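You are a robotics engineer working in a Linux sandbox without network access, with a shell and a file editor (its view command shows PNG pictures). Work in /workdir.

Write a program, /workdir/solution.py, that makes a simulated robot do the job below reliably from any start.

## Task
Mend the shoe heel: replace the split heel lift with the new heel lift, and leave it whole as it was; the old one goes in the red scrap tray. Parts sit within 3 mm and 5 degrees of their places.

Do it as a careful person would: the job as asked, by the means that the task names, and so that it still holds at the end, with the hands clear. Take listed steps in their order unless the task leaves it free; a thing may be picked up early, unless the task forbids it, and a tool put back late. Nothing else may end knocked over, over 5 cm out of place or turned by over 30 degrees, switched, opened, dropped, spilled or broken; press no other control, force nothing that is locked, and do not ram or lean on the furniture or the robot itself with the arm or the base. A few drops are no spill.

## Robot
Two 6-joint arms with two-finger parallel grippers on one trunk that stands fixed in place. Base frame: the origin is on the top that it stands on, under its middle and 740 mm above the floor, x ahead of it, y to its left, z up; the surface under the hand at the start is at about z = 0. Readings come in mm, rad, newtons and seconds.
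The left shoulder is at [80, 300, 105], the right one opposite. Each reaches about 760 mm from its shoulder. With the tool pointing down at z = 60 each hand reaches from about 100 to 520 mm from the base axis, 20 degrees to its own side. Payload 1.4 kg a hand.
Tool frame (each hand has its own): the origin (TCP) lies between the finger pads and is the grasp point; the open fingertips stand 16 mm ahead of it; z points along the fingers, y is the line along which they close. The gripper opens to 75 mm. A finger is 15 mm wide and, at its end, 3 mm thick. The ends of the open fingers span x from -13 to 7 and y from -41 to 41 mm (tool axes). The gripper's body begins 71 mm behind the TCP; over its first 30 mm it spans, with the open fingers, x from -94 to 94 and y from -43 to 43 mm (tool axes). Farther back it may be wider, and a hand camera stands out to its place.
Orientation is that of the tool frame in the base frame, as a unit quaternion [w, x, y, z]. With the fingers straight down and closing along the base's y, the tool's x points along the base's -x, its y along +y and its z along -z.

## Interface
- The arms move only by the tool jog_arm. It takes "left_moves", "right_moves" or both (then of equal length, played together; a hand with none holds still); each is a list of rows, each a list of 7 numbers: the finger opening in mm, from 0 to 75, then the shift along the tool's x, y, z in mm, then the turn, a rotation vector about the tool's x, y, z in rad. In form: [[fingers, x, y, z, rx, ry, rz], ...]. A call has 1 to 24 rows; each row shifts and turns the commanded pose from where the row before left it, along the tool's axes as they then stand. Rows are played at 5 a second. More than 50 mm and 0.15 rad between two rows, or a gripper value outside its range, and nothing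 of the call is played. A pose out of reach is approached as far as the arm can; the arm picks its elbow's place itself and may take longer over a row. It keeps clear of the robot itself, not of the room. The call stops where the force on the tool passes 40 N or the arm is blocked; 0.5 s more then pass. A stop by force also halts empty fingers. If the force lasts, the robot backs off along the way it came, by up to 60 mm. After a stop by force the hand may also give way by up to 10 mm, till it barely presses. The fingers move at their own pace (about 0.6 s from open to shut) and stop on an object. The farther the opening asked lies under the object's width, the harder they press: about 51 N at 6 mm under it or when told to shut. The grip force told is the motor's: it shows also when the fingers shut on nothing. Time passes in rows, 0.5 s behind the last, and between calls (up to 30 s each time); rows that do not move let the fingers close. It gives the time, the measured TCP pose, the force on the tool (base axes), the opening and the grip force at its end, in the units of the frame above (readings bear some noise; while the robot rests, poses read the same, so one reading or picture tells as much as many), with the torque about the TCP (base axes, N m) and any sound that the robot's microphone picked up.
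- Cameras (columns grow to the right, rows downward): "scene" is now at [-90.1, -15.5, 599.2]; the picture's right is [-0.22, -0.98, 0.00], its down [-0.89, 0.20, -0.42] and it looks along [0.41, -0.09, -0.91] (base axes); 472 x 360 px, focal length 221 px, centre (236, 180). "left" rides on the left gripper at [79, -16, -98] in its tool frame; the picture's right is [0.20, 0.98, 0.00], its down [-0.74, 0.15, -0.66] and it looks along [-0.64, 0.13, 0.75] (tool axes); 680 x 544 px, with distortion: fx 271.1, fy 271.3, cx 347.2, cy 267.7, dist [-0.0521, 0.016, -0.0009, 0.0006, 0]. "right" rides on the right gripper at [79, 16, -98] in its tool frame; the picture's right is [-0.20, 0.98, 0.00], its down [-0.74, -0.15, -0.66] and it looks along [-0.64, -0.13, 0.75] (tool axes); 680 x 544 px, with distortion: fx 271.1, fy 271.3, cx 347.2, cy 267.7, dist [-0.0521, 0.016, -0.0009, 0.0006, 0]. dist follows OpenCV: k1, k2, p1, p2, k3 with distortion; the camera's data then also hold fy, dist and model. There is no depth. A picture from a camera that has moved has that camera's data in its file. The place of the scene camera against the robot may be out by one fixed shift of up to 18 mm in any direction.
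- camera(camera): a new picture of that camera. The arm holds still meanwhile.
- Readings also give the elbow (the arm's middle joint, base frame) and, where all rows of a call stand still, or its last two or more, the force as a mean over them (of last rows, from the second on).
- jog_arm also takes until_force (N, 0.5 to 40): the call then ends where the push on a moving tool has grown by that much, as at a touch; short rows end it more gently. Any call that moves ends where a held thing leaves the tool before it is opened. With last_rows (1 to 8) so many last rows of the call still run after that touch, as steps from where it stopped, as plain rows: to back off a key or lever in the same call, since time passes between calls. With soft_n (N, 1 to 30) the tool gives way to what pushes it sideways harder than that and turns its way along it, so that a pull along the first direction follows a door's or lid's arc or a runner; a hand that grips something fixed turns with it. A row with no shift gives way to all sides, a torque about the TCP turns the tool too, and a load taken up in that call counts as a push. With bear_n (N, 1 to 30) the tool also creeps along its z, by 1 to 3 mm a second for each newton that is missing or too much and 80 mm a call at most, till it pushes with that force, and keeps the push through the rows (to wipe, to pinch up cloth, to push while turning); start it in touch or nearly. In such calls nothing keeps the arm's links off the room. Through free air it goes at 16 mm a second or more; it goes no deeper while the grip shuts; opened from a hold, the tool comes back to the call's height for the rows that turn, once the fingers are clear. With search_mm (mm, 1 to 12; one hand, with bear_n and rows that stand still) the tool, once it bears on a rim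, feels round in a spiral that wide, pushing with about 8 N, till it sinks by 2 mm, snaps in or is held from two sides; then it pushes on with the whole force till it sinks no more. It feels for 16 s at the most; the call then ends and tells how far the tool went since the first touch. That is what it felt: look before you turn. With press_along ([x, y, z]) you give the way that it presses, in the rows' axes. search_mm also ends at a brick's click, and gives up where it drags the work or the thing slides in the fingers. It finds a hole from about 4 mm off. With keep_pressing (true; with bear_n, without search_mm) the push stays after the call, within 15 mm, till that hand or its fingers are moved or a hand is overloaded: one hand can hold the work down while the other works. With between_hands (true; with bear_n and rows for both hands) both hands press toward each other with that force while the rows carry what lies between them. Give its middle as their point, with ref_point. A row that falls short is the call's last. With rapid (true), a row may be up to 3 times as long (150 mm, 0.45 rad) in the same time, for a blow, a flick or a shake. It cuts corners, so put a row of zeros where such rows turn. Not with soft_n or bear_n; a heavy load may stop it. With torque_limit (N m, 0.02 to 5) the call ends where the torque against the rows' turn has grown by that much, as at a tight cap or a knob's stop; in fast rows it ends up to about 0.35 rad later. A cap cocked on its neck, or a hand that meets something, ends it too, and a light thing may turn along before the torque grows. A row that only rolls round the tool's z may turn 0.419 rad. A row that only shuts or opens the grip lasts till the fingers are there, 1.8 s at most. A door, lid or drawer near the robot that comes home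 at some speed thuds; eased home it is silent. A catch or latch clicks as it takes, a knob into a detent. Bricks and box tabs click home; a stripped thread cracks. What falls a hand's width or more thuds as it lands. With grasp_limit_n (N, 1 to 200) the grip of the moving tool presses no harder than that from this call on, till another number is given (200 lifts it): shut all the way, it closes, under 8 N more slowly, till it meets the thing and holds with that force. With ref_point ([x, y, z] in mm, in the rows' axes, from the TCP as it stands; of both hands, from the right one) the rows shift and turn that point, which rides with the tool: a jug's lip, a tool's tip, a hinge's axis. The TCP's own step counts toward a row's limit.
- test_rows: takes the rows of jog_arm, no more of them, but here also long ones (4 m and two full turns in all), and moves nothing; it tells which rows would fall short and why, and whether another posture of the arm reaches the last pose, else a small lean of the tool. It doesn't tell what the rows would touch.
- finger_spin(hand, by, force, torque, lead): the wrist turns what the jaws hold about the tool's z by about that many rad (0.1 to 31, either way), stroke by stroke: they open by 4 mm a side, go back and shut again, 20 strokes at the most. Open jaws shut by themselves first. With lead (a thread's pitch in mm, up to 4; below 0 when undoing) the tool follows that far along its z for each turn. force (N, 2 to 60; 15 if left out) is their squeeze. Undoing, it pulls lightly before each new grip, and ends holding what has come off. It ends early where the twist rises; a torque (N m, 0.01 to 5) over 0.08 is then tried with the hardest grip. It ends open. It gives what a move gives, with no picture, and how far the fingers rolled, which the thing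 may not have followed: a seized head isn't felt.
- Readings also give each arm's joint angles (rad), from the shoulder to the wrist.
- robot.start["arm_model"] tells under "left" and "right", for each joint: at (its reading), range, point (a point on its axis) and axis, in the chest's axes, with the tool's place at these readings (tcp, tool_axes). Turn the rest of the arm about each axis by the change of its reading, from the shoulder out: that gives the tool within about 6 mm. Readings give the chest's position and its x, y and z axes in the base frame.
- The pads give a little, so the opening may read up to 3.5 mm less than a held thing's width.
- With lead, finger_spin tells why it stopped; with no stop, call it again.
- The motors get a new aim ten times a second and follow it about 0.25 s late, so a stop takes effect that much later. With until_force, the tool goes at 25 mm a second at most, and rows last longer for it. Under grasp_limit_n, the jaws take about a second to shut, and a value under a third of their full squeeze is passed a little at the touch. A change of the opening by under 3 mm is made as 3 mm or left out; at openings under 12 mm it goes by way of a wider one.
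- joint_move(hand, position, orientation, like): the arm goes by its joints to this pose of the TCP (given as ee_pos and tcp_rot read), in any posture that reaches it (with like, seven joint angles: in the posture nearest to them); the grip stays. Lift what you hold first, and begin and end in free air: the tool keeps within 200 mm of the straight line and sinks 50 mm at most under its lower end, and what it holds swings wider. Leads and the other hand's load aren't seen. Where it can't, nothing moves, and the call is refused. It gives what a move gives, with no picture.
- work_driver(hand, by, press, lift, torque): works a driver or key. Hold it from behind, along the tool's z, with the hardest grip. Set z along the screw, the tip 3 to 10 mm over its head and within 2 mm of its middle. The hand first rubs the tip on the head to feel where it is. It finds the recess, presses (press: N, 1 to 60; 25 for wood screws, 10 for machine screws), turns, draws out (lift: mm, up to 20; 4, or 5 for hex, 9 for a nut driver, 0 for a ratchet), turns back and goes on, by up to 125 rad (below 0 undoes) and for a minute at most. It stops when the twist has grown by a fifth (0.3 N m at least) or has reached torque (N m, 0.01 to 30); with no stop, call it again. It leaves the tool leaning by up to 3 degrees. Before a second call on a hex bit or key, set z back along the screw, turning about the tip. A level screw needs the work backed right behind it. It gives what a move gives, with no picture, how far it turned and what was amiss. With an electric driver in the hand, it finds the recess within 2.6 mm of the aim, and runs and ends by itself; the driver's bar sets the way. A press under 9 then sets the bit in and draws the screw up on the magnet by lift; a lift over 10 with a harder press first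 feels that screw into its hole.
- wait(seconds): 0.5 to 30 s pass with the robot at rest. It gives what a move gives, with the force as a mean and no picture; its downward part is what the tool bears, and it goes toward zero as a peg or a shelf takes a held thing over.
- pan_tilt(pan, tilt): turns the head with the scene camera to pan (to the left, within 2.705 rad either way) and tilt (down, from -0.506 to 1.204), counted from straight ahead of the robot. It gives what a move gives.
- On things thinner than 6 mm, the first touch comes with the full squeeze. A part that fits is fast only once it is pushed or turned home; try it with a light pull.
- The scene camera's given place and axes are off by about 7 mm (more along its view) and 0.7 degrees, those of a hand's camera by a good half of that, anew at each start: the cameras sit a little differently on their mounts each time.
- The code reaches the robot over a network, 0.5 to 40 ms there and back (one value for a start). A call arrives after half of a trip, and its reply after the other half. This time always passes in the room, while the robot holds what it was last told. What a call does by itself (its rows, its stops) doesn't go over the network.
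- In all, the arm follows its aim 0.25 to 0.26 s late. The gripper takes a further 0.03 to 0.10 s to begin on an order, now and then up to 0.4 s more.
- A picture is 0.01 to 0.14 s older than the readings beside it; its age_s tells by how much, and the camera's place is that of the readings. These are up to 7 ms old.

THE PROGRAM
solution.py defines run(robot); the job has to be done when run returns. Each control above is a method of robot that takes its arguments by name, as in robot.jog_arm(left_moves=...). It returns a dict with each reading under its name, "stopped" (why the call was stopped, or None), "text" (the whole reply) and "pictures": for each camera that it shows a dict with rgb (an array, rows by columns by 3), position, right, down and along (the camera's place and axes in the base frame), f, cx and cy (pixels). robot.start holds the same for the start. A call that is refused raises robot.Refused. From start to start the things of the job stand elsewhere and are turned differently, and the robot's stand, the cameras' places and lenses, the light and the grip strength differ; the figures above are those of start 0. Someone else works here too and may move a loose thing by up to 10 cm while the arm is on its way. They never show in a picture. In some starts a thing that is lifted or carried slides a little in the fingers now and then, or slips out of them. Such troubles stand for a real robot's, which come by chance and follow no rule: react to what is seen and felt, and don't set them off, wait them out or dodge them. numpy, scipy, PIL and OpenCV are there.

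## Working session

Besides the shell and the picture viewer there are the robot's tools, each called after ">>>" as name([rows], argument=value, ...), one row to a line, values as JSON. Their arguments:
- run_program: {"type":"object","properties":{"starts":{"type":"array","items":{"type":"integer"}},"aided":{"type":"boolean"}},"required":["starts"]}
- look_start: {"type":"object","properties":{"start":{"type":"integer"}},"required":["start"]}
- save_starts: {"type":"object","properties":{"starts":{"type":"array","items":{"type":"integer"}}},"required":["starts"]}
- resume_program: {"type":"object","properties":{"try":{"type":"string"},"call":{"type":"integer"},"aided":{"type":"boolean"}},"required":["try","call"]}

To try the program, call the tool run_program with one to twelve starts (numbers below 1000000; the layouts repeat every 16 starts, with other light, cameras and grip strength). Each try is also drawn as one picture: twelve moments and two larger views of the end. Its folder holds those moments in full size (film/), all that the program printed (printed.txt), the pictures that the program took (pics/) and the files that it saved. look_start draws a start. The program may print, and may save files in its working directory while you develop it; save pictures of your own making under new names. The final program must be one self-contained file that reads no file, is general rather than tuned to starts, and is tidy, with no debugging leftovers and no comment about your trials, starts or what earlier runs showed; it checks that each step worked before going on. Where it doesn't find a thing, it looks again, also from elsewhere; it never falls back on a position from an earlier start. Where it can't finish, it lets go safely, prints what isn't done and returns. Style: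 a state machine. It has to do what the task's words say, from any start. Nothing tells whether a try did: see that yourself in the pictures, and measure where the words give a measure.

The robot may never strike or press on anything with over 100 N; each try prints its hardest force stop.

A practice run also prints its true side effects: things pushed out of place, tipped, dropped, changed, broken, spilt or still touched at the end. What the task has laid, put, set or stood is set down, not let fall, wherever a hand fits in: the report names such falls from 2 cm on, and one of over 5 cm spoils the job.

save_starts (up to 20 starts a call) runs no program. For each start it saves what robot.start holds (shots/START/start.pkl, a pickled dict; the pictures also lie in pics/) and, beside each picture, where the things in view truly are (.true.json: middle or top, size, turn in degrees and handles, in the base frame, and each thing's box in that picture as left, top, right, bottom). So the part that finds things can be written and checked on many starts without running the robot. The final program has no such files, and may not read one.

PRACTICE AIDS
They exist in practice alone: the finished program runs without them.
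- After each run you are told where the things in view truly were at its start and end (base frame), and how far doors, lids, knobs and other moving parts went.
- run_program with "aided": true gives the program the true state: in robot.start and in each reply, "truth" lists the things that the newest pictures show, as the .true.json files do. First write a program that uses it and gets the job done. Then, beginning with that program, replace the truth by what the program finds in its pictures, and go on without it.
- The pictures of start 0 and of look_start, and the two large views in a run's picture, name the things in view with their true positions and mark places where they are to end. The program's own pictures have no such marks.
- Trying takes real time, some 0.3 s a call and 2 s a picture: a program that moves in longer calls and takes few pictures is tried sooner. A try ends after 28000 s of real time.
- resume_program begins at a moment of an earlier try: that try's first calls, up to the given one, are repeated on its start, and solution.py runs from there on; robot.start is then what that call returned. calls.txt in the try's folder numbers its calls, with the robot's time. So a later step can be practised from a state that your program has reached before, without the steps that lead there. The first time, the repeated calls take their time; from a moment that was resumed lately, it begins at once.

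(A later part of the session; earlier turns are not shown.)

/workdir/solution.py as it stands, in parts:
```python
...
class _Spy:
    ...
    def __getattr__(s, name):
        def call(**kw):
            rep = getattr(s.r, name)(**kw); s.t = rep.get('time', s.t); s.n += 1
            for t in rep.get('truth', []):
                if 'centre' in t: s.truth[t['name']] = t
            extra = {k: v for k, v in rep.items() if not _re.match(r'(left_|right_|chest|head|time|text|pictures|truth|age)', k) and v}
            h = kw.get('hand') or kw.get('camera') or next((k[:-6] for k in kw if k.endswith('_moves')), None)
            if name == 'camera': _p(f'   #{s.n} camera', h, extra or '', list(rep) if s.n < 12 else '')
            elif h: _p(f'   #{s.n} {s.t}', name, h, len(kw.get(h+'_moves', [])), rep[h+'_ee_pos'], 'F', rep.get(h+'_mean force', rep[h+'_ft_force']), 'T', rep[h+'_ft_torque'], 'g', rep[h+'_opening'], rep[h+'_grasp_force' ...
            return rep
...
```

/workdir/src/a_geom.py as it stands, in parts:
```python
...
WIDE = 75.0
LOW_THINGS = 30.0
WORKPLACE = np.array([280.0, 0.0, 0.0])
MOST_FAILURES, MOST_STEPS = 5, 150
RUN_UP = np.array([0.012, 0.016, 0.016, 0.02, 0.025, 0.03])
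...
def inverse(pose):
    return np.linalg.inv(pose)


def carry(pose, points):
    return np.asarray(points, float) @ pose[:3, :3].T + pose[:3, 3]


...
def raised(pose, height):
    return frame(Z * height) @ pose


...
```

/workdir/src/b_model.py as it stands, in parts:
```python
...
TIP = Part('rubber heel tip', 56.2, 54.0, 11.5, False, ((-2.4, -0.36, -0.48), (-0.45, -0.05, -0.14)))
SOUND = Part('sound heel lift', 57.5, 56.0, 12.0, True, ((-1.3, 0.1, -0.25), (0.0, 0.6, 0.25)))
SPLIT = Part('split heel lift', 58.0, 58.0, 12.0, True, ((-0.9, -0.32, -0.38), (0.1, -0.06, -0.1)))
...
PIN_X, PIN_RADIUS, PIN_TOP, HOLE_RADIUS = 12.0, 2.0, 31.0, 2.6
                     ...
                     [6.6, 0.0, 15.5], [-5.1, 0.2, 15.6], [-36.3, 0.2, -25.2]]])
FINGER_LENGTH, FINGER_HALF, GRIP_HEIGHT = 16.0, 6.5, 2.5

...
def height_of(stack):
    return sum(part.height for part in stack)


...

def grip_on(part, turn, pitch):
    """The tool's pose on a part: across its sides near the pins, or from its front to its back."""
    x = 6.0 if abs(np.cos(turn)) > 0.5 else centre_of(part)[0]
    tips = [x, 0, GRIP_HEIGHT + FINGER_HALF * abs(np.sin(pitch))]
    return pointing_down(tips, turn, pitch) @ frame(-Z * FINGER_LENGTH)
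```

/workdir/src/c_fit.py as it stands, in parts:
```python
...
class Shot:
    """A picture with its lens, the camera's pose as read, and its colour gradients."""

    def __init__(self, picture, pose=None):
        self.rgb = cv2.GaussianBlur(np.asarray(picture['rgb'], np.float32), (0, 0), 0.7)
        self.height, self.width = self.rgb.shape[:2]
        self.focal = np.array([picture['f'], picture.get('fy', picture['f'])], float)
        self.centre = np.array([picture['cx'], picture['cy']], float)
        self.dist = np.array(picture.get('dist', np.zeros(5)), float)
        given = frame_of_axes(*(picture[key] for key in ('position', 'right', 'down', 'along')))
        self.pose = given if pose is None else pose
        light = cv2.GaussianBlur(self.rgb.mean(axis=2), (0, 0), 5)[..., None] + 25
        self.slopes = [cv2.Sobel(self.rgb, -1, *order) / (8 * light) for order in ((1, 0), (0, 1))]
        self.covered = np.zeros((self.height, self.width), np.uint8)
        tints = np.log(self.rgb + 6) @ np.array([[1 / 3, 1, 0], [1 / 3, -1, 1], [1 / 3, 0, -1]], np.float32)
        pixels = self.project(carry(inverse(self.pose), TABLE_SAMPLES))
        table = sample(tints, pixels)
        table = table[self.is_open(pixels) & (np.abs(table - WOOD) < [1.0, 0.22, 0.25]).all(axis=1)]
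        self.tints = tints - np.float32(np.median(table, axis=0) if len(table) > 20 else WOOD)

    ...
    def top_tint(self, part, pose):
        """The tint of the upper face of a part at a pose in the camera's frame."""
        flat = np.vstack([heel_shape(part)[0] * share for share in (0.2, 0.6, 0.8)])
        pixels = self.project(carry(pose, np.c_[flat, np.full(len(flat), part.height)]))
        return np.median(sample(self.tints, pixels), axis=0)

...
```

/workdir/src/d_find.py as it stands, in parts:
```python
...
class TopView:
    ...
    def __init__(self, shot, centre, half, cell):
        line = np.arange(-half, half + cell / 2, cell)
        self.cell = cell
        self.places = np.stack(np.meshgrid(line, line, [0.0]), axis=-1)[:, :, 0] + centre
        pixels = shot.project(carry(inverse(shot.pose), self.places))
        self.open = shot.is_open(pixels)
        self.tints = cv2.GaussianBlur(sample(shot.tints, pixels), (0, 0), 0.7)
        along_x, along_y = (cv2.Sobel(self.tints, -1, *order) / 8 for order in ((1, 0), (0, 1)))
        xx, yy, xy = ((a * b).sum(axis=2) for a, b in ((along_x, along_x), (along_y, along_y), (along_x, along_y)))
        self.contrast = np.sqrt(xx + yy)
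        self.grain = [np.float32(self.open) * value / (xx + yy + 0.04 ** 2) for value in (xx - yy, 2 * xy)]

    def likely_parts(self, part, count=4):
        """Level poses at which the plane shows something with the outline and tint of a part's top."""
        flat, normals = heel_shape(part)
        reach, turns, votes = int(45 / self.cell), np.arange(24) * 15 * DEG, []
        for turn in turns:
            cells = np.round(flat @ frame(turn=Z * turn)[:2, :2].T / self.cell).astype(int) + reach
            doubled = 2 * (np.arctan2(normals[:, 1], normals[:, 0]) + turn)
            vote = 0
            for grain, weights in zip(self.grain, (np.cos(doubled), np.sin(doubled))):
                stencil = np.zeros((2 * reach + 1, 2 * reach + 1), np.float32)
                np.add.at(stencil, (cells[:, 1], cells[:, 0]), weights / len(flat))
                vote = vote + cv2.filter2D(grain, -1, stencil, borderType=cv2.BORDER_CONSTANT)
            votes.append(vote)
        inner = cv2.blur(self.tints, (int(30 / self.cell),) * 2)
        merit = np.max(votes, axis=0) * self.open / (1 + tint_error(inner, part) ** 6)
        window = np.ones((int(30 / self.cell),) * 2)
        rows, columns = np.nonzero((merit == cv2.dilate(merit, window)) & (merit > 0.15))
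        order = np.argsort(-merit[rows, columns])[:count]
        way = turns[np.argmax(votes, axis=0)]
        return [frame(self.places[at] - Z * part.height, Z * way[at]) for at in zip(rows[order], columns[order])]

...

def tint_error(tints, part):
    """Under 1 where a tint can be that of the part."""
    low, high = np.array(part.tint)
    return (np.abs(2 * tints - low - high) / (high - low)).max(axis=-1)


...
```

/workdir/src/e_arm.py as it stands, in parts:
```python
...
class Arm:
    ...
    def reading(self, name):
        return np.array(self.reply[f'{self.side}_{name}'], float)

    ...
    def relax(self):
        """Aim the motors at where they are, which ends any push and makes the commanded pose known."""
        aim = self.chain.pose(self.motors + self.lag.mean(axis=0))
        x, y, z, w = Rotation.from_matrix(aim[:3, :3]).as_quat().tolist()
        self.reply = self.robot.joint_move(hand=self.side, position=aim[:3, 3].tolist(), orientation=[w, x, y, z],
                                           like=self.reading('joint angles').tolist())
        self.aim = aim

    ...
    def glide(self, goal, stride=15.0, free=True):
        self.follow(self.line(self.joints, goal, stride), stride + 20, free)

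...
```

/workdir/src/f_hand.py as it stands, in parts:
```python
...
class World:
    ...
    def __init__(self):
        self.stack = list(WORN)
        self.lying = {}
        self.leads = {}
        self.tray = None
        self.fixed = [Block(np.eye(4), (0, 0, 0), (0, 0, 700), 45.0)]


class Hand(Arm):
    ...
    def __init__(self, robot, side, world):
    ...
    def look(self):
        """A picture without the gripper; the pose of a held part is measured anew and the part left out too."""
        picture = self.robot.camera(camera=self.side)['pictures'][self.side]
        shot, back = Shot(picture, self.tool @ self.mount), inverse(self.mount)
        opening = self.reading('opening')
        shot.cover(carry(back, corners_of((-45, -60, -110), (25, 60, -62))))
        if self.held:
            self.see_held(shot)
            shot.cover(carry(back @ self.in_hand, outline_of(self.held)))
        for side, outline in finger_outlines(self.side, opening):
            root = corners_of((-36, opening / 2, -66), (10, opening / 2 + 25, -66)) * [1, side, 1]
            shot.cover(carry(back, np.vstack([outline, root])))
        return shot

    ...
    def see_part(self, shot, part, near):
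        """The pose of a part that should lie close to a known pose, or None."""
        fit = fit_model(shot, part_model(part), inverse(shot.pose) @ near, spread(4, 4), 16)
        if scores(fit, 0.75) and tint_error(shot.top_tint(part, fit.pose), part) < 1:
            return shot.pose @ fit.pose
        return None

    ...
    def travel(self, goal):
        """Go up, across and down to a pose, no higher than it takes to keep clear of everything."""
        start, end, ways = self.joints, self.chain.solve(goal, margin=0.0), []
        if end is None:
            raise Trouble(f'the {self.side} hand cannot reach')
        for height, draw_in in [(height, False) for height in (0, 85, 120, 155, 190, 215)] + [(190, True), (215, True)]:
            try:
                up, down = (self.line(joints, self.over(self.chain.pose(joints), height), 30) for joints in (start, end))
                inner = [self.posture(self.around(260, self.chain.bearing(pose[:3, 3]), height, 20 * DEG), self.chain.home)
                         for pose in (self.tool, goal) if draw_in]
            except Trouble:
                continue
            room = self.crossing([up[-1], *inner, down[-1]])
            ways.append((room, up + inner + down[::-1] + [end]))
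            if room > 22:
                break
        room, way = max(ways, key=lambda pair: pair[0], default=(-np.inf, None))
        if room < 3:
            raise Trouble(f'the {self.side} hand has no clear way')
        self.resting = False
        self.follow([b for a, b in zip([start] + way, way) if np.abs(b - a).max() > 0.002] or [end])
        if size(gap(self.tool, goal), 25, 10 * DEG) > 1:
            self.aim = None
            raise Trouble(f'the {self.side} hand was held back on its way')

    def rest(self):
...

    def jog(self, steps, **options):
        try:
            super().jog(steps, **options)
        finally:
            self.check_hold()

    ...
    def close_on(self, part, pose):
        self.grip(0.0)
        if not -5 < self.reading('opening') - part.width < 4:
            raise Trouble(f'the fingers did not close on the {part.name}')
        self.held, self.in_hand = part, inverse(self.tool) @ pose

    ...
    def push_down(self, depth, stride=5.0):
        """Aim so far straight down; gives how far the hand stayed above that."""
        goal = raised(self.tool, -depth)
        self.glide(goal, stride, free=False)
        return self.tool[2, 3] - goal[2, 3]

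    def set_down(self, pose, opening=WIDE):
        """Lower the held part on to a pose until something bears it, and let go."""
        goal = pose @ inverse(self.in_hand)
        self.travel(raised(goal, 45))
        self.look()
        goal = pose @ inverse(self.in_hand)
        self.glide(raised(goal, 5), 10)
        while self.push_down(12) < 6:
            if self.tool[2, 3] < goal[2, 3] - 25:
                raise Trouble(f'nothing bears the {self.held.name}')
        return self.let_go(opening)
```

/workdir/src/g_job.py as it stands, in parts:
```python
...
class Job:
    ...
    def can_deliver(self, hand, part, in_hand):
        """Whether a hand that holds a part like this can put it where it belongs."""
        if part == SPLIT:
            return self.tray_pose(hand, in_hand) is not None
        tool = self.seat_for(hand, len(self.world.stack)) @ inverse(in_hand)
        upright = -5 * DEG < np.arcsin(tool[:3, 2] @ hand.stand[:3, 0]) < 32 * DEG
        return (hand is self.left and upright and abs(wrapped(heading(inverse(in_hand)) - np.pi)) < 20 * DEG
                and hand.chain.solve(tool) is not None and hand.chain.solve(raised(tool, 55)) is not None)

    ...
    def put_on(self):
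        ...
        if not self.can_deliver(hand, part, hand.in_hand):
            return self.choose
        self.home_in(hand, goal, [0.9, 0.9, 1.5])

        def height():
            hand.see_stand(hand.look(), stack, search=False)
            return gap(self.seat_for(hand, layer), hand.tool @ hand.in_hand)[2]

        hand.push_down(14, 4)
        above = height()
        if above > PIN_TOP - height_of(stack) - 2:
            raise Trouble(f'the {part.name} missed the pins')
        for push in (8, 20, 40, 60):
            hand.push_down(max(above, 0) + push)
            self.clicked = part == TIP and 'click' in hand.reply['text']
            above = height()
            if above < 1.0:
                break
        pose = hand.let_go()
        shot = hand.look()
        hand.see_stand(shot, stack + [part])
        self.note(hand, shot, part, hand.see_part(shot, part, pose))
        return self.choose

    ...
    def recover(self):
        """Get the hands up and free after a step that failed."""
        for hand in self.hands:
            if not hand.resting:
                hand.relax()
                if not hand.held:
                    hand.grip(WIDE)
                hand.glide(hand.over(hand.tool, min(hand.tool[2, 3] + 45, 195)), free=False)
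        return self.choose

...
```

```bash
cd /workdir; sed -i "s/(left_|right_|chest|head|time|text|pictures|truth|age)/(left|right|chest|head|time|text|pictures|truth|age)/" dev_hook.py; sed -e 's/{"[a-z]* joints allow[^}]*\]}//' runs/016_start0/log.txt | cut -c1-210 | sed -n 12,175p
```

```text
   #12 24.3 jog_arm left 24 [300.0, 129.6, 193.0] F [-3.0, 1.9, -2.2] T [0.01, -0.07, 0.0] g 74.9 0.0 
   #13 25.6 jog_arm left 4 [260.1, 80.6, 194.2] F [-1.75, 1.58, -2.4] T [-0.02, -0.05, 0.02] g 74.9 0.0 
   #14 camera left  
      stand True 0.44/198 0.50/207 0.97/77 0.56/57 0.63/68 0.65/72 0.95/188 [253.3  73.7 102.1] -91.1 off [ 0.  -0.   0.   0.5  1.9 -0.1] 
   #15 27.3 jog_arm left 5 [251.4, 66.3, 166.1] F [2.18, -1.73, 1.55] T [0.08, 0.02, -0.02] g 74.9 0.0 
   #16 camera left  
      stand True 0.96/170 [253.   73.8 102. ] -90.9 off [ 0.   0.   0.1  0.6  2.1 -0.1] 
   #17 29.2 jog_arm left 6 [250.6, 66.2, 143.6] F [1.57, -2.32, 1.09] T [0.06, -0.01, 0.05] g 74.9 0.1 
      approach err [ 0.3  0.7 -3. ]
   #18 camera left  
      stand True 0.96/170 [254.2  74.2 102. ] -90.7 off [ 0.   0.   0.   0.6  2.1 -0.1] 
   #19 31.1 jog_arm left 6 [250.8, 65.8, 144.2] F [1.57, -2.55, 1.2] T [0.07, -0.01, 0.08] g 74.9 0.0 
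      approach err [-0.3 -0.3 -1.7]
   #20 camera left  
      stand True 0.96/170 [254.2  74.4 102. ] -90.6 off [ 0.   0.1  0.1  0.5  2.1 -0.1] 
   #21 32.9 jog_arm left 6 [250.6, 66.3, 146.3] F [1.46, -2.45, 1.61] T [0.06, -0.02, -0.01] g 74.9 0.0 
      approach err [-0.8 -0.1 -0.7]
   #22 camera left  
      stand True 0.96/170 [254.3  74.7 102. ] -90.6 off [ 0.   0.   0.   0.6  2.1 -0.1] 
   #23 34.4 jog_arm left 3 [251.0, 66.5, 146.4] F [1.05, -2.21, 1.49] T [0.21, -0.07, 0.04] g 53.1 51.0 
   #24 36.1 jog_arm left 6 [251.1, 66.8, 164.9] F [-1.66, 1.37, -2.3] T [0.0, -0.01, 0.01] g 53.1 51.0 {"left joints allow a turn about the tool's z of": [1.396, -2.967], 'heard': 'pop'}
   #25 37.9 jog_arm left 6 [251.1, 66.6, 189.8] F [-2.29, 1.54, -2.59] T [0.0, -0.08, 0.03] g 53.1 50.9 
   #26 camera left  
      held rubber heel tip 0.83/68 0.66/62 0.89/67 0.89/68 0.67/67 0.63/68 tips [ 4.1 -0.5  5.5] rot [ -0.5 -12.9  -0.1] tint [-1.8300000429153442, -0.17000000178813934, -0.25]
      stand True 0.97/137 [255.2  74.7 102. ] -90.7 off [ 0.  -0.  -0.   0.4  2.1 -0.1] held@stand [ 2.4 -0.2 66.3] [ 0.4 -1.8 -0.2]
== park rubber heel tip t=37.9 #26
   #27 43.4 jog_arm left 23 [184.4, 552.6, 184.5] F [1.45, 2.47, 1.41] T [-0.06, 0.02, -0.02] g 53.1 50.6 
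   #28 camera left  
      held rubber heel tip 0.91/66 tips [ 4.1 -0.6  7. ] rot [-1.  -9.7 -0.7] tint [-0.949999988079071, -0.20999999344348907, -0.28999999165534973]
   #29 45.7 jog_arm left 8 [186.0, 557.9, 68.1] F [-0.32, -0.32, 0.91] T [-0.01, 0.01, 0.04] g 53.1 50.6 
   #30 camera left  
      held rubber heel tip 0.92/66 tips [ 4.  -0.6  7. ] rot [-0.8 -9.7 -0.8] tint [-0.9399999976158142, -0.20000000298023224, -0.27000001072883606]
   #31 47.7 jog_arm left 7 [187.0, 559.2, 28.1] F [-0.59, -0.08, 0.82] T [-0.07, 0.02, -0.02] g 53.1 51.0 
   #32 49.3 jog_arm left 5 [185.4, 559.2, 23.7] F [-0.55, -1.08, 9.24] T [0.22, 0.1, 0.08] g 53.1 50.5 
      push (12,) 7.3 lag [  3.  30.  34. -56.   0.   0.]
   #33 50.4 jog_arm left 3 [185.2, 559.5, 24.3] F [-0.19, -1.36, 4.49] T [0.12, 0.02, 0.0] g 53.1 50.7 
   #34 51.7 jog_arm left 3 [185.2, 559.6, 24.4] F [0.13, -0.29, 0.58] T [0.05, 0.0, 0.04] g 74.9 0.0 
   #35 53.3 jog_arm left 5 [185.5, 558.3, 57.8] F [0.15, 0.41, -1.64] T [0.03, -0.04, 0.01] g 74.9 0.0 
== take_off sound heel lift t=53.3 #35
   #36 54.4 jog_arm left 3 [185.4, 558.4, 58.0] F [0.37, -0.28, -1.51] T [0.03, -0.02, 0.03] g 74.9 0.1 
   #37 59.8 jog_arm left 24 [252.0, 65.8, 194.6] F [-1.5, 2.6, -2.3] T [0.01, -0.07, 0.03] g 74.9 0.1 
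   #38 60.5 jog_arm left 1 [251.9, 65.9, 194.6] F [-1.66, 1.94, -2.24] T [-0.03, -0.02, 0.0] g 74.9 0.1 
   #39 camera left  
      stand True 0.95/157 [253.9  73.4 102. ] -91.1 off [ 0.  -0.  -0.   0.5  2.  -0.1] 
   #40 62.4 jog_arm left 6 [249.8, 65.8, 155.8] F [2.55, -1.77, 1.21] T [0.03, 0.05, 0.05] g 74.9 0.1 
   #41 camera left  
      stand True 0.96/156 [253.   72.7 102. ] -91.0 off [ 0.   0.   0.1  0.6  1.9 -0.1] 
   #42 64.0 jog_arm left 5 [250.3, 64.9, 135.8] F [1.57, -2.67, 1.26] T [0.05, 0.01, 0.01] g 74.9 0.0 
      approach err [-0.2  0.   1.4]
   #43 camera left  
      stand True 0.96/153 [253.9  74.  102. ] -90.6 off [ 0.   0.1  0.1  0.5  2.  -0.1] 
   #44 65.5 jog_arm left 3 [250.4, 65.1, 135.5] F [1.69, -2.23, 1.74] T [0.07, 0.05, 0.02] g 55.0 50.9 
   #45 67.6 jog_arm left 8 [248.9, 67.3, 170.1] F [-1.74, 2.02, -2.41] T [-0.06, -0.02, 0.01] g 55.0 50.9 
   #46 69.1 jog_arm left 5 [249.3, 67.4, 190.9] F [-1.69, 1.93, -2.49] T [-0.02, 0.02, -0.01] g 55.0 50.7 
   #47 camera left  
      held sound heel lift 0.91/83 tips [ 5.6 -0.6  6.2] rot [  0.5 -14.6  -0.3] tint [-1.25, 0.23000000417232513, 0.10999999940395355]
      stand True 0.97/134 [253.3  75.3 101.9] -90.7 off [ 0.   0.   0.   0.7  2.  -0.1] held@stand [ 0.4 -0.8 66.7] [-0.4 -0.3 -0.2]
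== park sound heel lift t=69.1 #47
   #48 74.4 jog_arm left 23 [182.2, 555.6, 185.0] F [1.13, 1.98, 1.46] T [-0.06, -0.03, -0.03] g 55.0 50.7 
   #49 camera left  
      held sound heel lift 0.96/83 tips [ 5.8 -0.5  5.9] rot [ -0.2 -14.5  -0.3] tint [-0.47999998927116394, 0.1899999976158142, 0.05000000074505806]
   #50 76.9 jog_arm left 9 [281.7, 558.8, 66.1] F [-0.06, 0.42, 1.42] T [-0.06, 0.03, -0.02] g 55.0 51.3 
   #51 camera left  
      held sound heel lift 0.92/83 tips [ 5.8 -0.5  5.9] rot [  0.1 -14.5  -0.4] tint [-0.5600000023841858, 0.15000000596046448, 0.009999999776482582]
   #52 78.7 jog_arm left 6 [281.7, 560.1, 28.0] F [-0.47, 0.33, 1.05] T [-0.07, 0.01, 0.02] g 55.0 51.1 
   #53 80.3 jog_arm left 5 [281.0, 559.4, 21.9] F [-0.45, -0.45, 7.51] T [0.03, 0.22, 0.01] g 55.0 51.0 
      push (12,) 5.4 lag [  2.  32.  25. -47.   3.   4.]
   #54 81.8 jog_arm left 5 [280.9, 559.7, 21.6] F [0.13, -0.66, 14.35] T [0.07, 0.35, 0.06] g 55.0 51.2 
      push (12,) 11.5 lag [  0.  41.  41. -71.   1.   2.]
   #55 82.9 jog_arm left 3 [281.1, 560.1, 22.5] F [-0.45, -0.52, 4.41] T [0.06, 0.06, 0.03] g 55.0 51.5 
   #56 84.2 jog_arm left 3 [281.2, 560.0, 22.5] F [0.21, 0.41, 0.29] T [-0.02, 0.03, 0.0] g 74.9 0.1 
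   #57 85.8 jog_arm left 5 [279.8, 558.2, 56.0] F [0.03, -0.07, -1.61] T [0.05, -0.01, 0.01] g 74.9 0.0 
== take_off split heel lift t=85.8 #57
   #58 89.1 jog_arm left 14 [-9.9, 574.8, 185.8] F [0.2, 0.11, -1.85] T [0.07, -0.01, -0.02] g 74.9 0.2 
   #59 90.3 jog_arm right 3 [-16.1, -566.5, 175.8] F [0.28, 0.25, 0.24] T [0.0, -0.01, 0.0] g 74.9 0.0 
   #60 95.6 jog_arm right 24 [428.3, -174.3, 196.3] F [-3.6, -0.6, -2.6] T [-0.09, -0.07, -0.04] g 74.9 0.2 
   #61 98.2 jog_arm right 10 [254.9, 72.2, 195.1] F [-2.43, -3.62, -2.71] T [0.02, -0.01, -0.06] g 74.9 0.1 
   #62 camera right  
      stand True 0.95/113 [249.3  67.9 102.1] -89.9 off [0.  0.2 0.3 1.  0.2 0. ] 
   #63 100.2 jog_arm right 7 [250.7, 63.3, 139.4] F [1.86, 3.37, 1.86] T [-0.05, 0.0, 0.02] g 74.9 0.0 
   #64 camera right  
      stand True 0.88/114 0.88/114 0.37/138 [250.4  66.2 102. ] -90.2 off [ 0.   0.2  0.4  1.3  0.7 -0. ] 
   #65 102.3 jog_arm right 6 [251.4, 63.7, 122.0] F [1.53, 3.39, 1.54] T [-0.07, -0.01, -0.03] g 74.9 0.0 
      approach err [-0.3  0.8 -3.3]
   #66 camera right  
      stand True 0.87/110 0.86/111 0.38/132 [251.3  66.1 102. ] -89.8 off [ 0.   0.2  0.3  1.4  1.1 -0. ] 
   #67 104.5 jog_arm right 6 [251.2, 64.6, 123.6] F [1.36, 3.44, 1.24] T [-0.05, -0.01, -0.05] g 74.9 0.0 
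      approach err [-0.7  1.  -0.6]
   #68 camera right  
      stand True 0.86/112 0.86/112 0.39/132 [252.1  66.7 102.1] -89.7 off [ 0.   0.2  0.4  1.1  1.3 -0. ] 
   #69 106.2 jog_arm right 3 [251.5, 64.6, 123.5] F [-0.49, 3.65, 0.62] T [-0.19, -0.33, -0.15] g 59.8 50.7 
   #70 108.8 jog_arm right 10 [251.8, 64.6, 124.3] F [-9.14, -5.8, -16.71] T [0.42, -1.97, -0.23] g 59.8 51.7 
   #71 112.2 jog_arm right 14 [251.4, 66.1, 123.5] F [0.8, 7.26, -17.49] T [0.45, -0.49, -0.11] g 59.8 51.2 {'stopped': 'stopped in row 14 (right hand): the arm was blocked (hand on something outside); the comm
   !! Trouble('the right hand stopped: stopped in row 14 (right hand): the arm was blocked (hand on something outside); the commanded pose is now the measured one') 
== recover split heel lift t=112.2 #71
   #72 112.9 joint_move right 0 [251.3, 66.2, 123.2] F [0.6, 1.7, 0.1] T [-0.16, 0.15, 0.01] g 59.8 51.2 {'stops so far': 1}
   #73 114.6 jog_arm right 6 [251.4, 64.7, 125.6] F [-4.19, -4.8, -30.52] T [0.49, -0.69, -0.11] g 59.8 51.4 {"right joints allow a turn about the tool's z of": [2.618, -1.571], 'stops so far': 1}
== scrap split heel lift t=114.6 #73
   #74 116.8 jog_arm right 19 [255.8, 61.0, 128.3] F [-4.8, -2.7, -5.4] T [0.08, -0.61, 0.12] g 60.2 50.7 {'stopped': 'stopped in row 8 (right hand): the arm was blocked (hand on something outside); the command
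   !! Trouble('the right hand stopped: stopped in row 8 (right hand): the arm was blocked (hand on something outside); the commanded pose is now the measured one') 
== recover split heel lift t=116.8 #74
   #75 117.6 joint_move right 0 [254.2, 63.8, 127.4] F [-1.5, 3.9, 1.4] T [-0.11, -0.61, 0.11] g 59.8 50.9 {'stops so far': 2}
   #76 119.5 jog_arm right 7 [254.8, 63.5, 129.5] F [-4.98, -3.94, -19.5] T [0.15, -0.18, 0.23] g 60.2 51.6 {"right joints allow a turn about the tool's z of": [2.618, -1.571], 'stops so far': 2}
== scrap split heel lift t=119.5 #76
   #77 121.6 jog_arm right 19 [256.4, 61.9, 129.4] F [-3.0, -1.9, 0.3] T [0.12, -0.64, 0.09] g 60.5 51.1 {'stopped': 'stopped in row 8 (right hand): the arm was blocked (hand on something outside); the commande
   !! Trouble('the right hand stopped: stopped in row 8 (right hand): the arm was blocked (hand on something outside); the commanded pose is now the measured one') 
== recover split heel lift t=121.6 #77
   #78 122.3 joint_move right 0 [255.4, 62.9, 129.3] F [-2.7, 1.3, -0.6] T [-0.09, -0.6, -0.05] g 60.5 51.2 {'stops so far': 3}
   #79 124.3 jog_arm right 7 [255.6, 62.9, 131.1] F [-6.85, -3.99, -20.31] T [0.12, -0.44, 0.15] g 60.5 51.1 {"right joints allow a turn about the tool's z of": [2.618, -1.571], 'stops so far': 3}
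== scrap split heel lift t=124.3 #79
   #80 126.5 jog_arm right 20 [275.6, 40.9, 141.9] F [-0.4, 3.0, -1.2] T [-0.32, -0.07, 0.01] g 0.0 27.4 {'stopped': 'stopped in row 9 (right hand): the arm was blocked; the commanded pose is now the measured o
   !! Trouble('the split heel lift slipped out of the fingers') 
== recover split heel lift t=126.5 #80
   #81 127.3 joint_move right 0 [275.5, 41.0, 136.1] F [0.1, 0.5, -0.3] T [0.01, 0.0, 0.04] g 0.0 27.5 {'stops so far': 4}
   #82 128.8 jog_arm right 3 [275.6, 41.0, 136.3] F [0.19, 0.11, -0.71] T [0.02, -0.03, 0.02] g 74.9 0.1 {"right joints allow a turn about the tool's z of": [2.618, -1.571], 'stops so far': 4}
   #83 130.5 jog_arm right 6 [275.3, 40.5, 185.2] F [0.29, 0.34, -1.07] T [0.0, -0.05, -0.02] g 74.9 0.1 {"right joints allow a turn about the tool's z of": [2.618, -1.571], 'stops so far': 4}
== take_off split heel lift t=130.5 #83
   #84 131.7 jog_arm right 3 [275.3, 40.5, 185.4] F [0.56, 1.22, -0.59] T [0.01, -0.02, -0.03] g 74.9 0.0 {"right joints allow a turn about the tool's z of": [2.618, -1.571], 'stops so far': 4}
   #85 133.2 jog_arm right 5 [250.7, 63.9, 197.6] F [-2.33, -3.01, -2.55] T [0.07, 0.06, 0.0] g 74.9 0.1 {"right joints allow a turn about the tool's z of": [2.618, -1.571], 'stops so far': 4}
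   #86 camera right  
      stand True 0.95/115 [251.   70.5 102.2] -89.9 off [0.  0.2 0.3 0.4 0.1 0. ] 
   #87 135.1 jog_arm right 6 [252.3, 61.5, 142.6] F [0.44, -0.29, 0.92] T [-0.03, 0.06, 0.01] g 74.9 0.1 {"right joints allow a turn about the tool's z of": [2.618, -1.571], 'stops so far': 4}
   #88 camera right  
      stand True 0.86/113 0.86/113 0.38/137 [249.3  68.8 101.9] -90.2 off [0.  0.2 0.3 0.8 0.3 0. ] 
   #89 137.1 jog_arm right 6 [253.0, 61.9, 125.5] F [1.94, 3.69, 1.46] T [-0.07, -0.02, -0.03] g 74.9 0.0 {"right joints allow a turn about the tool's z of": [2.618, -1.571], 'stops so far': 4}
      approach err [ 2.3 -1.1  1.3]
   #90 camera right  
      stand True 0.89/113 0.89/113 0.41/133 [250.5  67.4 102. ] -90.1 off [0.  0.2 0.4 1.  0.6 0. ] 
   #91 138.8 jog_arm right 3 [251.4, 62.4, 125.6] F [1.37, 3.39, 1.39] T [-0.05, 0.0, -0.04] g 57.3 50.7 {"right joints allow a turn about the tool's z of": [2.618, -1.571], 'stops so far': 4}
   #92 141.4 jog_arm right 10 [251.9, 61.0, 170.9] F [-2.1, -3.61, -2.84] T [0.0, -0.01, -0.03] g 57.3 50.3 {"right joints allow a turn about the tool's z of": [2.618, -1.571], 'stops so far': 4}
   #93 142.7 jog_arm right 4 [249.6, 59.5, 199.8] F [1.74, 2.87, 1.94] T [-0.04, 0.02, 0.0] g 57.3 50.5 {"right joints allow a turn about the tool's z of": [2.618, -1.571], 'stops so far': 4}
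   #94 camera right  
      held split heel lift 0.94/82 tips [ 7.5 -0.4  3.9] rot [ 23.8  -0.2 178.4] tint [-0.6600000262260437, -0.20000000298023224, -0.23999999463558197]
      stand True 0.89/122 0.89/122 0.26/101 [250.8  70.9 102. ] -90.1 off [0.  0.2 0.3 0.5 0.3 0. ] held@stand [ 0.7 -0.2 75.8] [ 2.4  5.2 -0. ]
== scrap split heel lift t=142.7 #94
   #95 146.5 jog_arm right 14 [326.6, -287.1, 175.7] F [2.04, -0.18, 1.25] T [0.01, 0.07, 0.07] g 57.3 51.1 {"right joints allow a turn about the tool's z of": [2.094, -2.094], 'stops so far': 4}
   #96 camera right  
      held split heel lift 0.92/82 tips [ 7.8 -0.4  4.2] rot [ 22.9   0.4 178.2] tint [-0.7599999904632568, -0.17000000178813934, -0.2199999988079071]
   #97 148.8 jog_arm right 8 [305.5, -302.7, 65.1] F [-0.01, 0.36, 0.89] T [-0.06, 0.07, -0.01] g 57.3 50.8 {"right joints allow a turn about the tool's z of": [2.094, -2.094], 'stops so far': 4}
   #98 camera right  
      held split heel lift 0.96/82 tips [ 7.6 -0.4  4.3] rot [ 22.8   0.2 178.2] tint [-0.9100000262260437, -0.18000000715255737, -0.2199999988079071]
   #99 150.6 jog_arm right 6 [309.2, -303.3, 29.0] F [-0.02, 0.48, 1.06] T [0.02, 0.1, 0.01] g 57.3 50.8 {"right joints allow a turn about the tool's z of": [2.094, -2.094], 'stops so far': 4}
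   #100 152.1 jog_arm right 5 [308.7, -303.1, 21.7] F [-1.28, 0.58, 9.2] T [-0.2, -0.01, -0.04] g 57.3 50.8 {"right joints allow a turn about the tool's z of": [2.094, -2.094], 'stops so far': 4}
      push (12,) 4.6 lag [ -2.  28.  26. -44.  -1.  -0.]
   #101 153.6 jog_arm right 5 [308.9, -303.4, 21.3] F [-2.35, 1.4, 17.49] T [-0.44, 0.25, -0.08] g 57.3 50.7 {"right joints allow a turn about the tool's z of": [2.094, -2.094], 'stops so far': 4}
      push (12,) 12.0 lag [ -0.  41.  47. -76.  -1.  -0.]
   #102 154.8 jog_arm right 3 [309.1, -303.6, 22.8] F [-0.08, 0.52, 2.95] T [-0.06, 0.06, -0.03] g 57.3 51.1 {"right joints allow a turn about the tool's z of": [2.094, -2.094], 'stops so far': 4}
   #103 156.1 jog_arm right 3 [309.1, -303.6, 22.8] F [0.52, 0.34, -0.01] T [0.01, 0.02, 0.02] g 68.2 0.0 {"right joints allow a turn about the tool's z of": [2.094, -2.094], 'stops so far': 4}
   #104 157.8 jog_arm right 6 [308.7, -303.0, 61.6] F [0.25, 0.04, -1.57] T [0.01, 0.01, 0.01] g 68.2 0.0 {"right joints allow a turn about the tool's z of": [2.094, -2.094], 'stops so far': 4}
   #105 160.2 jog_arm right 9 [308.3, -303.4, 132.7] F [-1.17, 0.35, -1.9] T [0.02, -0.03, 0.01] g 68.2 0.1 {"right joints allow a turn about the tool's z of": [2.094, -2.094], 'stops so far': 4}
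   #106 161.5 jog_arm right 3 [308.3, -303.1, 132.8] F [-1.0, 0.18, -1.65] T [-0.01, -0.01, 0.01] g 74.9 0.1 {"right joints allow a turn about the tool's z of": [2.094, -2.094], 'stops so far': 4}
   #107 camera right  
      part split heel lift 0.99/82 (array([ 315.8, -306.3,   -0.7]), 180, 1, [-0.18000000715255737, -0.1899999976158142, -0.25999999046325684])
== pick_up new heel lift t=161.5 #107
   #108 165.6 jog_arm right 17 [-16.3, -572.3, 186.7] F [0.23, 2.29, -2.19] T [0.0, -0.01, -0.01] g 74.9 0.0 {"right joints allow a turn about the tool's z of": [2.094, -2.094], 'stops so far': 4}
   #109 170.5 jog_arm left 22 [427.3, 270.1, 84.4] F [-3.32, 0.24, -1.41] T [-0.02, 0.07, 0.05] g 74.9 0.0 {"left joints allow a turn about the tool's z of": [2.094, -2.094], 'stops so far': 4}
   #110 camera left  
      stand False  [253.3  75.3 101.9] -90.7 off [ 0.   0.   0.   0.7  2.  -0.1] 
    inspect new heel lift [420.5 267.3  -0.1] True 0.97/85 0.30/71 0.24/84 0.26/90 [404.9 257.3  -2.6]
    grips left [(21.0, 0, 15), (20.5, 0, 20), (20.5, 0, 10), (20.0, 0, 25)]
    grips right []
   #111 174.2 jog_arm left 13 [406.4, 249.5, 53.9] F [0.0, 0.43, 0.75] T [-0.02, 0.07, -0.02] g 74.9 0.0 {"left joints allow a turn about the tool's z of": [3.142, -1.047], 'stops so far': 4}
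   #112 camera left  
      stand False  [253.3  75.3 101.9] -90.7 off [ 0.   0.   0.   0.7  2.  -0.1] 
```

View /workdir/runs/016_start0/film.png

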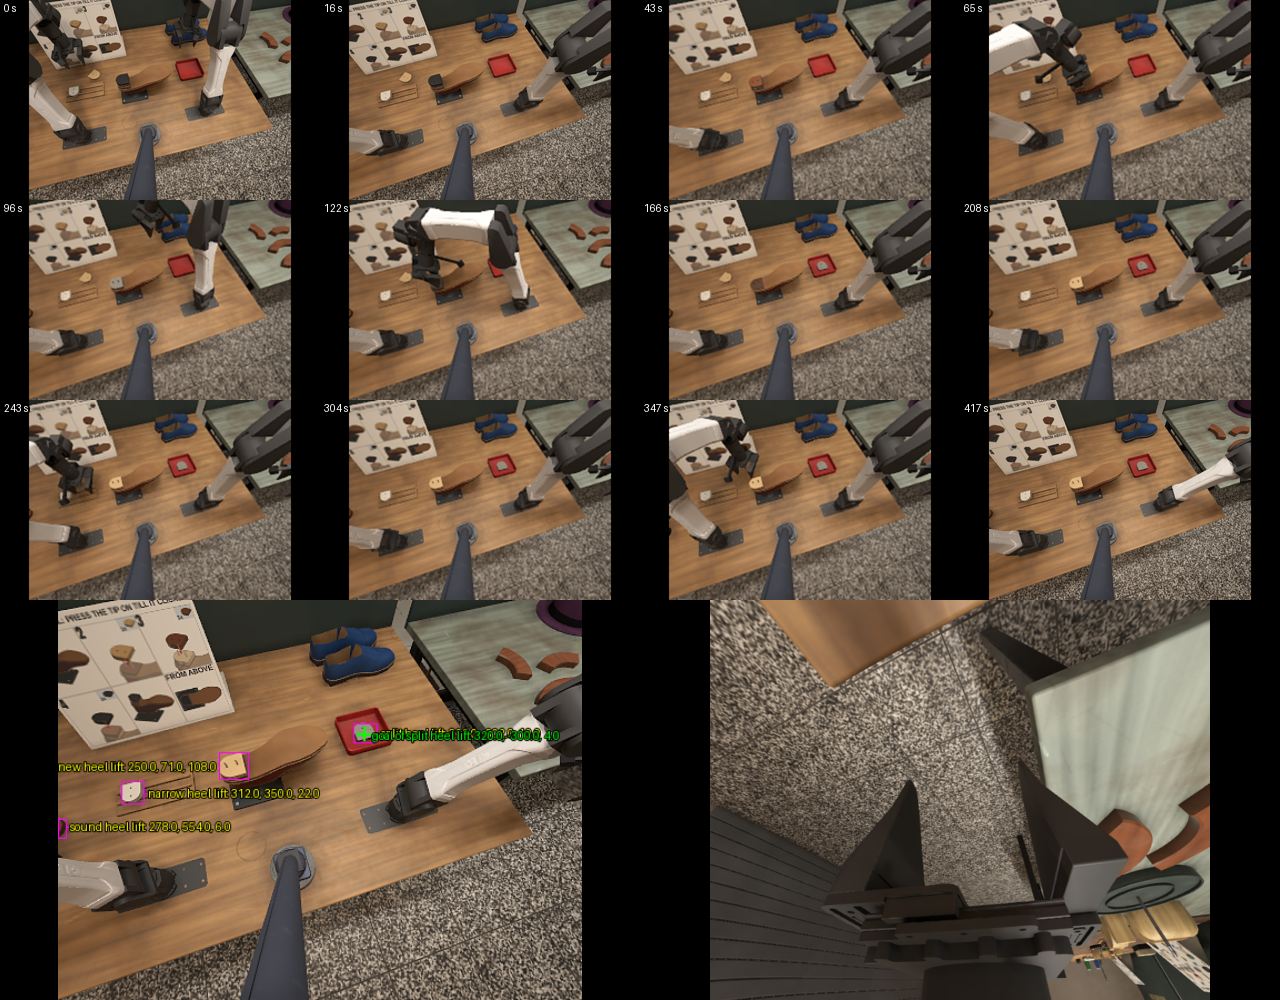

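```bash
cd /workdir; cat > lg.sh <<'E'
#!/bin/bash
# lg.sh run from to
f=$(ls -d runs/$1_*)/log.txt
sed -E -e 's/"[a-z]* joints allow[^]]*\],? ?//' -e "s/'stops so far': [0-9]+//" -e 's/\{\}//' -e 's/([0-9]\.[0-9]{2})[0-9]{5,}/\1/g' -e 's/jog_arm //' $f | grep -v 'camera [a-z]* *$' | awk -v a=$2 -v b=$3 '{ if (match($0,/#[0-9]+/)) n=substr($0,RSTART+1,RLENGTH-1)+0; if (n>=a && n<=b) print }' | cut -c1-200
E
chmod +x lg.sh; ./lg.sh 016 112 146; ls runs/016_start0/pics | head -60 | tr '\n' ' '
```

```text
   #113 175.6 left 4 [406.0, 248.5, 33.2] F [0.02, 0.3, 1.23] T [-0.02, 0.06, 0.0] g 74.9 0.2 
      stand False  [253.3  75.3 101.9] -90.7 off [ 0.   0.   0.   0.7  2.  -0.1] 
      part new heel lift 0.93/83 (array([404.5, 254.8,  -2.7]), 49, 2, [0.28, -0.05, 0.02])
   #115 177.1 left 4 [406.4, 247.9, 16.3] F [-0.46, -0.13, 2.86] T [-0.05, -0.08, 0.02] g 74.9 0.1 
      approach err [-2.2 -1.2 -0.9]
      stand False  [253.3  75.3 101.9] -90.7 off [ 0.   0.   0.   0.7  2.  -0.1] 
      part new heel lift 0.93/82 (array([404.8, 254.6,  -2.6]), 49, 2, [0.17, -0.03, 0.02])
   #117 178.5 left 3 [407.6, 247.8, 16.2] F [0.21, 0.22, 4.99] T [-0.02, 0.05, 0.05] g 57.0 51.2 
   #118 180.2 left 6 [408.2, 248.8, 56.5] F [0.07, 0.15, -2.09] T [0.01, -0.04, 0.01] g 57.0 51.5 
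      held new heel lift 0.94/83 tips [ 3.2 -0.3  3.7] rot [ -0.4 -14.2  -0. ] tint [0.05, -0.03, 0.01]
== put_on new heel lift t=180.2 #119
   #120 185.7 left 24 [256.4, 79.4, 195.8] F [0.7, -1.4, 1.6] T [-0.02, -0.01, -0.01] g 57.0 50.6 
   #121 186.8 left 3 [246.8, 72.1, 196.1] F [2.13, -1.93, 1.39] T [-0.02, -0.04, 0.05] g 57.0 51.0 
      held new heel lift 0.92/82 tips [ 2.9 -0.4  4. ] rot [ -0.8 -14.   -0.2] tint [-0.56, -0.00, 0.01]
      stand True 0.96/135 [253.2  73.9 102. ] -91.1 off [ 0.   0.   0.1  0.5  2.1 -0.1] held@stand [-2.4 -2.7 73.7] [ 1.4 -0.5  0.4]
      held new heel lift 0.92/82 tips [ 2.7 -0.5  4.2] rot [ -1.1 -14.   -0.6] tint [-0.56, -0.00, 0.01]
      stand True 0.95/135 [253.2  73.9 102. ] -91.1 off [ 0.   0.   0.1  0.5  2.1 -0.1] held@stand [-2.2 -2.6 73.5] [ 1.6 -0.6  0.8]
   #124 188.9 left 6 [247.7, 68.0, 158.5] F [2.09, -2.35, 1.27] T [0.06, 0.0, 0.05] g 57.0 50.7 
      approach err [-2.5 -1.1  1.2]
      held new heel lift 0.94/83 tips [ 3.2 -0.4  3.8] rot [  0.2 -14.2   0.3] tint [-0.57, -0.00, 0.02]
      stand True 0.95/101 [254.1  74.5 101.9] -90.8 off [ 0.   0.   0.   0.6  2.2 -0.1] held@stand [ 1.1 -3.1 36.3] [-0.8  0.  -1.5]
   #126 190.8 left 6 [249.0, 69.2, 155.9] F [1.64, -1.98, 1.01] T [0.07, -0.01, 0.03] g 57.0 51.3 
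      approach err [-1.3  0.2  0.2]
      held new heel lift 0.94/83 tips [ 3.2 -0.4  3.7] rot [  0.3 -14.3   0.4] tint [-0.57, -0.00, 0.02]
      stand True 0.93/99 [254.5  74.7 102. ] -90.7 off [ 0.   0.   0.1  0.6  2.1 -0.1] held@stand [ 0. -2. 34.] [-0.2 -0.1 -0.5]
   #128 192.7 left 6 [250.1, 69.7, 156.4] F [1.2, -1.79, 1.14] T [0.04, 0.02, 0.06] g 57.0 51.4 
      approach err [-1.   0.5  0.8]
      held new heel lift 0.95/83 tips [ 3.3 -0.4  3.7] rot [  0.5 -14.3   0.6] tint [-0.57, -0.00, 0.02]
      stand True 0.95/99 [254.7  75.1 102. ] -90.7 off [ 0.   0.   0.1  0.6  2.2 -0.1] held@stand [-0.4 -0.9 34.6] [ 0.1  0.1 -0.3]
   #130 194.5 left 6 [250.3, 69.1, 154.1] F [1.56, -2.28, 1.19] T [0.06, 0.01, 0.05] g 57.0 51.1 
      approach err [-0.7 -0.2 -1.9]
      held new heel lift 0.95/83 tips [ 3.3 -0.3  3.6] rot [  0.5 -14.4   0.4] tint [-0.60, -0.00, 0.02]
      stand True 0.94/97 [254.7  74.7 102. ] -90.6 off [ 0.   0.   0.1  0.6  2.1 -0.1] held@stand [ 0.  -0.6 32.5] [0.1 0.  0. ]
   #132 196.4 left 6 [250.3, 68.6, 137.4] F [1.65, -1.56, 1.05] T [0.05, 0.04, 0.01] g 57.0 51.2 
      push (14, 4) -2.5 lag [ -6.  17. -19.  10.  -0.   2.]
      held new heel lift 0.88/83 tips [ 3.5 -0.3  3.4] rot [  0.5 -14.4   0.3] tint [-0.58, -0.01, 0.02]
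      stand True 0.96/90 [254.2  74.5 102. ] -90.6 off [ 0.   0.   0.1  0.6  2.1 -0.1] held@stand [-0.1 -0.3 16. ] [0.1 0.2 0.2]
   #134 198.5 left 7 [249.9, 68.2, 121.6] F [1.45, -0.98, 9.11] T [0.13, 0.25, 0.0] g 57.0 51.0 
      push (np.float64(23.99),) 8.4 lag [ -8.  29.  10. -22.   1.   1.]
      held new heel lift 0.83/83 0.67/79 0.83/83 0.83/83 0.83/83 0.56/84 tips [ 3.2 -0.3  3.5] rot [  0.6 -14.    0. ] tint [-0.62, -0.01, 0.01]
      stand True 0.98/70 [253.3  73.4 102. ] -90.7 off [ 0.   0.   0.   0.5  2.  -0.1] held@stand [ 0.3 -0.2  0.6] [ 0.4 -0.9  0.5]
   #136 200.0 left 3 [249.8, 68.2, 122.0] F [1.08, -0.67, 1.6] T [0.06, 0.03, 0.01] g 57.0 51.1 
   #137 201.3 left 3 [249.5, 68.1, 122.1] F [1.32, -0.93, 0.51] T [0.04, 0.01, -0.01] g 74.9 0.0 
   #138 202.8 left 5 [248.1, 70.1, 154.5] F [-0.75, 1.32, -1.77] T [-0.01, 0.01, -0.02] g 74.9 0.0 
      stand True 0.94/162 [253.   74.2 102. ] -90.9 off [ 0.  -0.   0.   0.7  2.  -0.1] 
      part new heel lift 0.90/83 None
== search new heel lift t=202.8 #139
   #140 208.4 left 24 [138.1, 574.5, 186.4] F [0.3, 1.3, 1.1] T [-0.04, -0.02, -0.02] g 74.9 0.0 
   #141 210.5 left 8 [-8.6, 578.8, 182.4] F [-0.1, 1.43, 1.71] T [-0.04, -0.01, -0.03] g 74.9 0.1 
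   #146 219.5 left 24 [355.3, 68.0, 86.5] F [-4.0, 0.8, -1.3] T [0.07, -0.08, -0.06] g 74.9 0.0 
000_left.json 000_left.png 000_right.json 000_right.png 000_scene.json 000_scene.png 010_scene.json 010_scene.png 012_scene.json 012_scene.png 017_left.json 017_left.png 019_left.json 019_left.png 021_left.json 021_left.png 024_left.json 024_left.png 026_left.json 026_left.png 031_left.json 031_left.png 034_left.json 034_left.png 036_left.json 036_left.png 048_left.json 048_left.png 050_left.json 050_left.png 052_left.json 052_left.png 057_left.json 057_left.png 060_left.json 060_left.png 062_left.json 062_left.png 076_right.json 076_right.png 078_right.json 078_right.png 081_right.json 081_right.png 083_right.json 083_right.png 105_right.json 105_right.png 107_right.json 107_right.png 110_right.json 110_right.png 114_right.json 114_right.png 117_right.json 117_right.png 119_right.json 119_right.png 129_right.json 129_right.png 
```

```bash
cd /workdir; python3 - <<'E'
def sub(p,a,b):
    s=open(p).read(); assert s.count(a)==1,(p,a,s.count(a)); open(p,'w').write(s.replace(a,b))
sub('src/b_model.py',"((-1.3, 0.1, -0.25), (0.0, 0.6, 0.25))","((-0.9, 0.08, -0.1), (0.1, 0.45, 0.25))")
sub('src/b_model.py',"16.0, 6.5, 2.5","16.0, 6.5, 3.8")
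sub('src/b_model.py',"def grip_on(","""def finger_room(in_hand):
    \"\"\"How far above the underside of a held part the fingers end.\"\"\"
    return carry(inverse(in_hand), [[x, 0, FINGER_LENGTH] for x in (-FINGER_HALF, FINGER_HALF)])[:, 2].min()


def grip_on(""")
sub('src/d_find.py',"""def tint_error(tints, part):
    \"\"\"Under 1 where a tint can be that of the part.\"\"\"
    low, high = np.array(part.tint)
""","""def tint_error(tints, part, shade):
    \"\"\"Under 1 where a tint can be that of the part, darkened by no more than the shade.\"\"\"
    low, high = np.array(part.tint) - [shade * X, 0 * X]
""")
sub('src/d_find.py',"tint_error(inner, part)","tint_error(inner, part, self.shade)")
sub('src/d_find.py',"        self.cell = cell\n","        self.cell, self.shade = cell, shot.shade\n")
sub('src/d_find.py',"tint_error(shot.top_tint(part, fit.pose), part) < 1","tint_error(shot.top_tint(part, fit.pose), part, shot.shade) < 1")
sub('src/f_hand.py',"tint_error(shot.top_tint(part, fit.pose), part) < 1","tint_error(shot.top_tint(part, fit.pose), part, shot.shade) < 1")
sub('src/c_fit.py',"def __init__(self, picture, pose=None):\n","def __init__(self, picture, pose=None, shade=0.0):\n        self.shade = shade\n")
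sub('src/f_hand.py',"Shot(picture, self.tool @ self.mount)","Shot(picture, self.tool @ self.mount, HAND_SHADE)")
sub('src/a_geom.py',"LOW_THINGS = 30.0\n","LOW_THINGS = 30.0\nHAND_SHADE = 1.0\n")
sub('src/e_arm.py',"        self.aim = None\n        self.reply = robot.start","        self.aim = None\n        self.sounds = ''\n        self.reply = robot.start")
sub('src/e_arm.py',"**options)\n        if self.reply","**options)\n        self.sounds += str(self.reply.get('heard') or '')\n        if self.reply")
sub('src/f_hand.py',"if not -5 < self.reading('opening') - part.width < 4:","if not -5 < self.reading('opening') - part.width < 0.6:")
sub('src/f_hand.py',"    def set_down(","""    def press(self, force):
        \"\"\"Push straight down, harder step by step, until there is a click or the force is reached.\"\"\"
        start = self.tool
        for depth in range(8, 80, 7):
            if 'click' in self.sounds or self.reading('mean force')[2] > force:
                break
            self.glide(raised(start, -depth), 5, free=False)

    def set_down(""")
sub('src/g_job.py',"""        for push in (8, 20, 40, 60):
            hand.push_down(max(above, 0) + push)
            self.clicked = part == TIP and 'click' in hand.reply['text']
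            above = height()
            if above < 1.0:
                break
""","""        hand.push_down(max(above, 0) + 8)
        if height() > 1.0 or part == TIP:
            hand.press(28)
            height()
        self.clicked = part == TIP and 'click' in hand.sounds
""")
sub('src/g_job.py',"        hand.push_down(14, 4)\n","        hand.sounds = ''\n        hand.push_down(14, 4)\n")
sub('src/g_job.py',"if above > PIN_TOP - height_of(stack) - 2:","if above > PIN_TOP - height_of(stack) - 2 and part != TIP:")
sub('src/g_job.py',"""        return (hand is self.left and upright and""","""        return (hand is self.left and upright and finger_room(in_hand) > 0.5 and""")
sub('src/g_job.py',"""                hand.relax()
                if not hand.held:
""","""                hand.relax()
                if hand.held in self.world.stack:
                    hand.held = None
                if not hand.held:
""")
E
./build.sh dev_hook.py
```

```text
1414 lines
```

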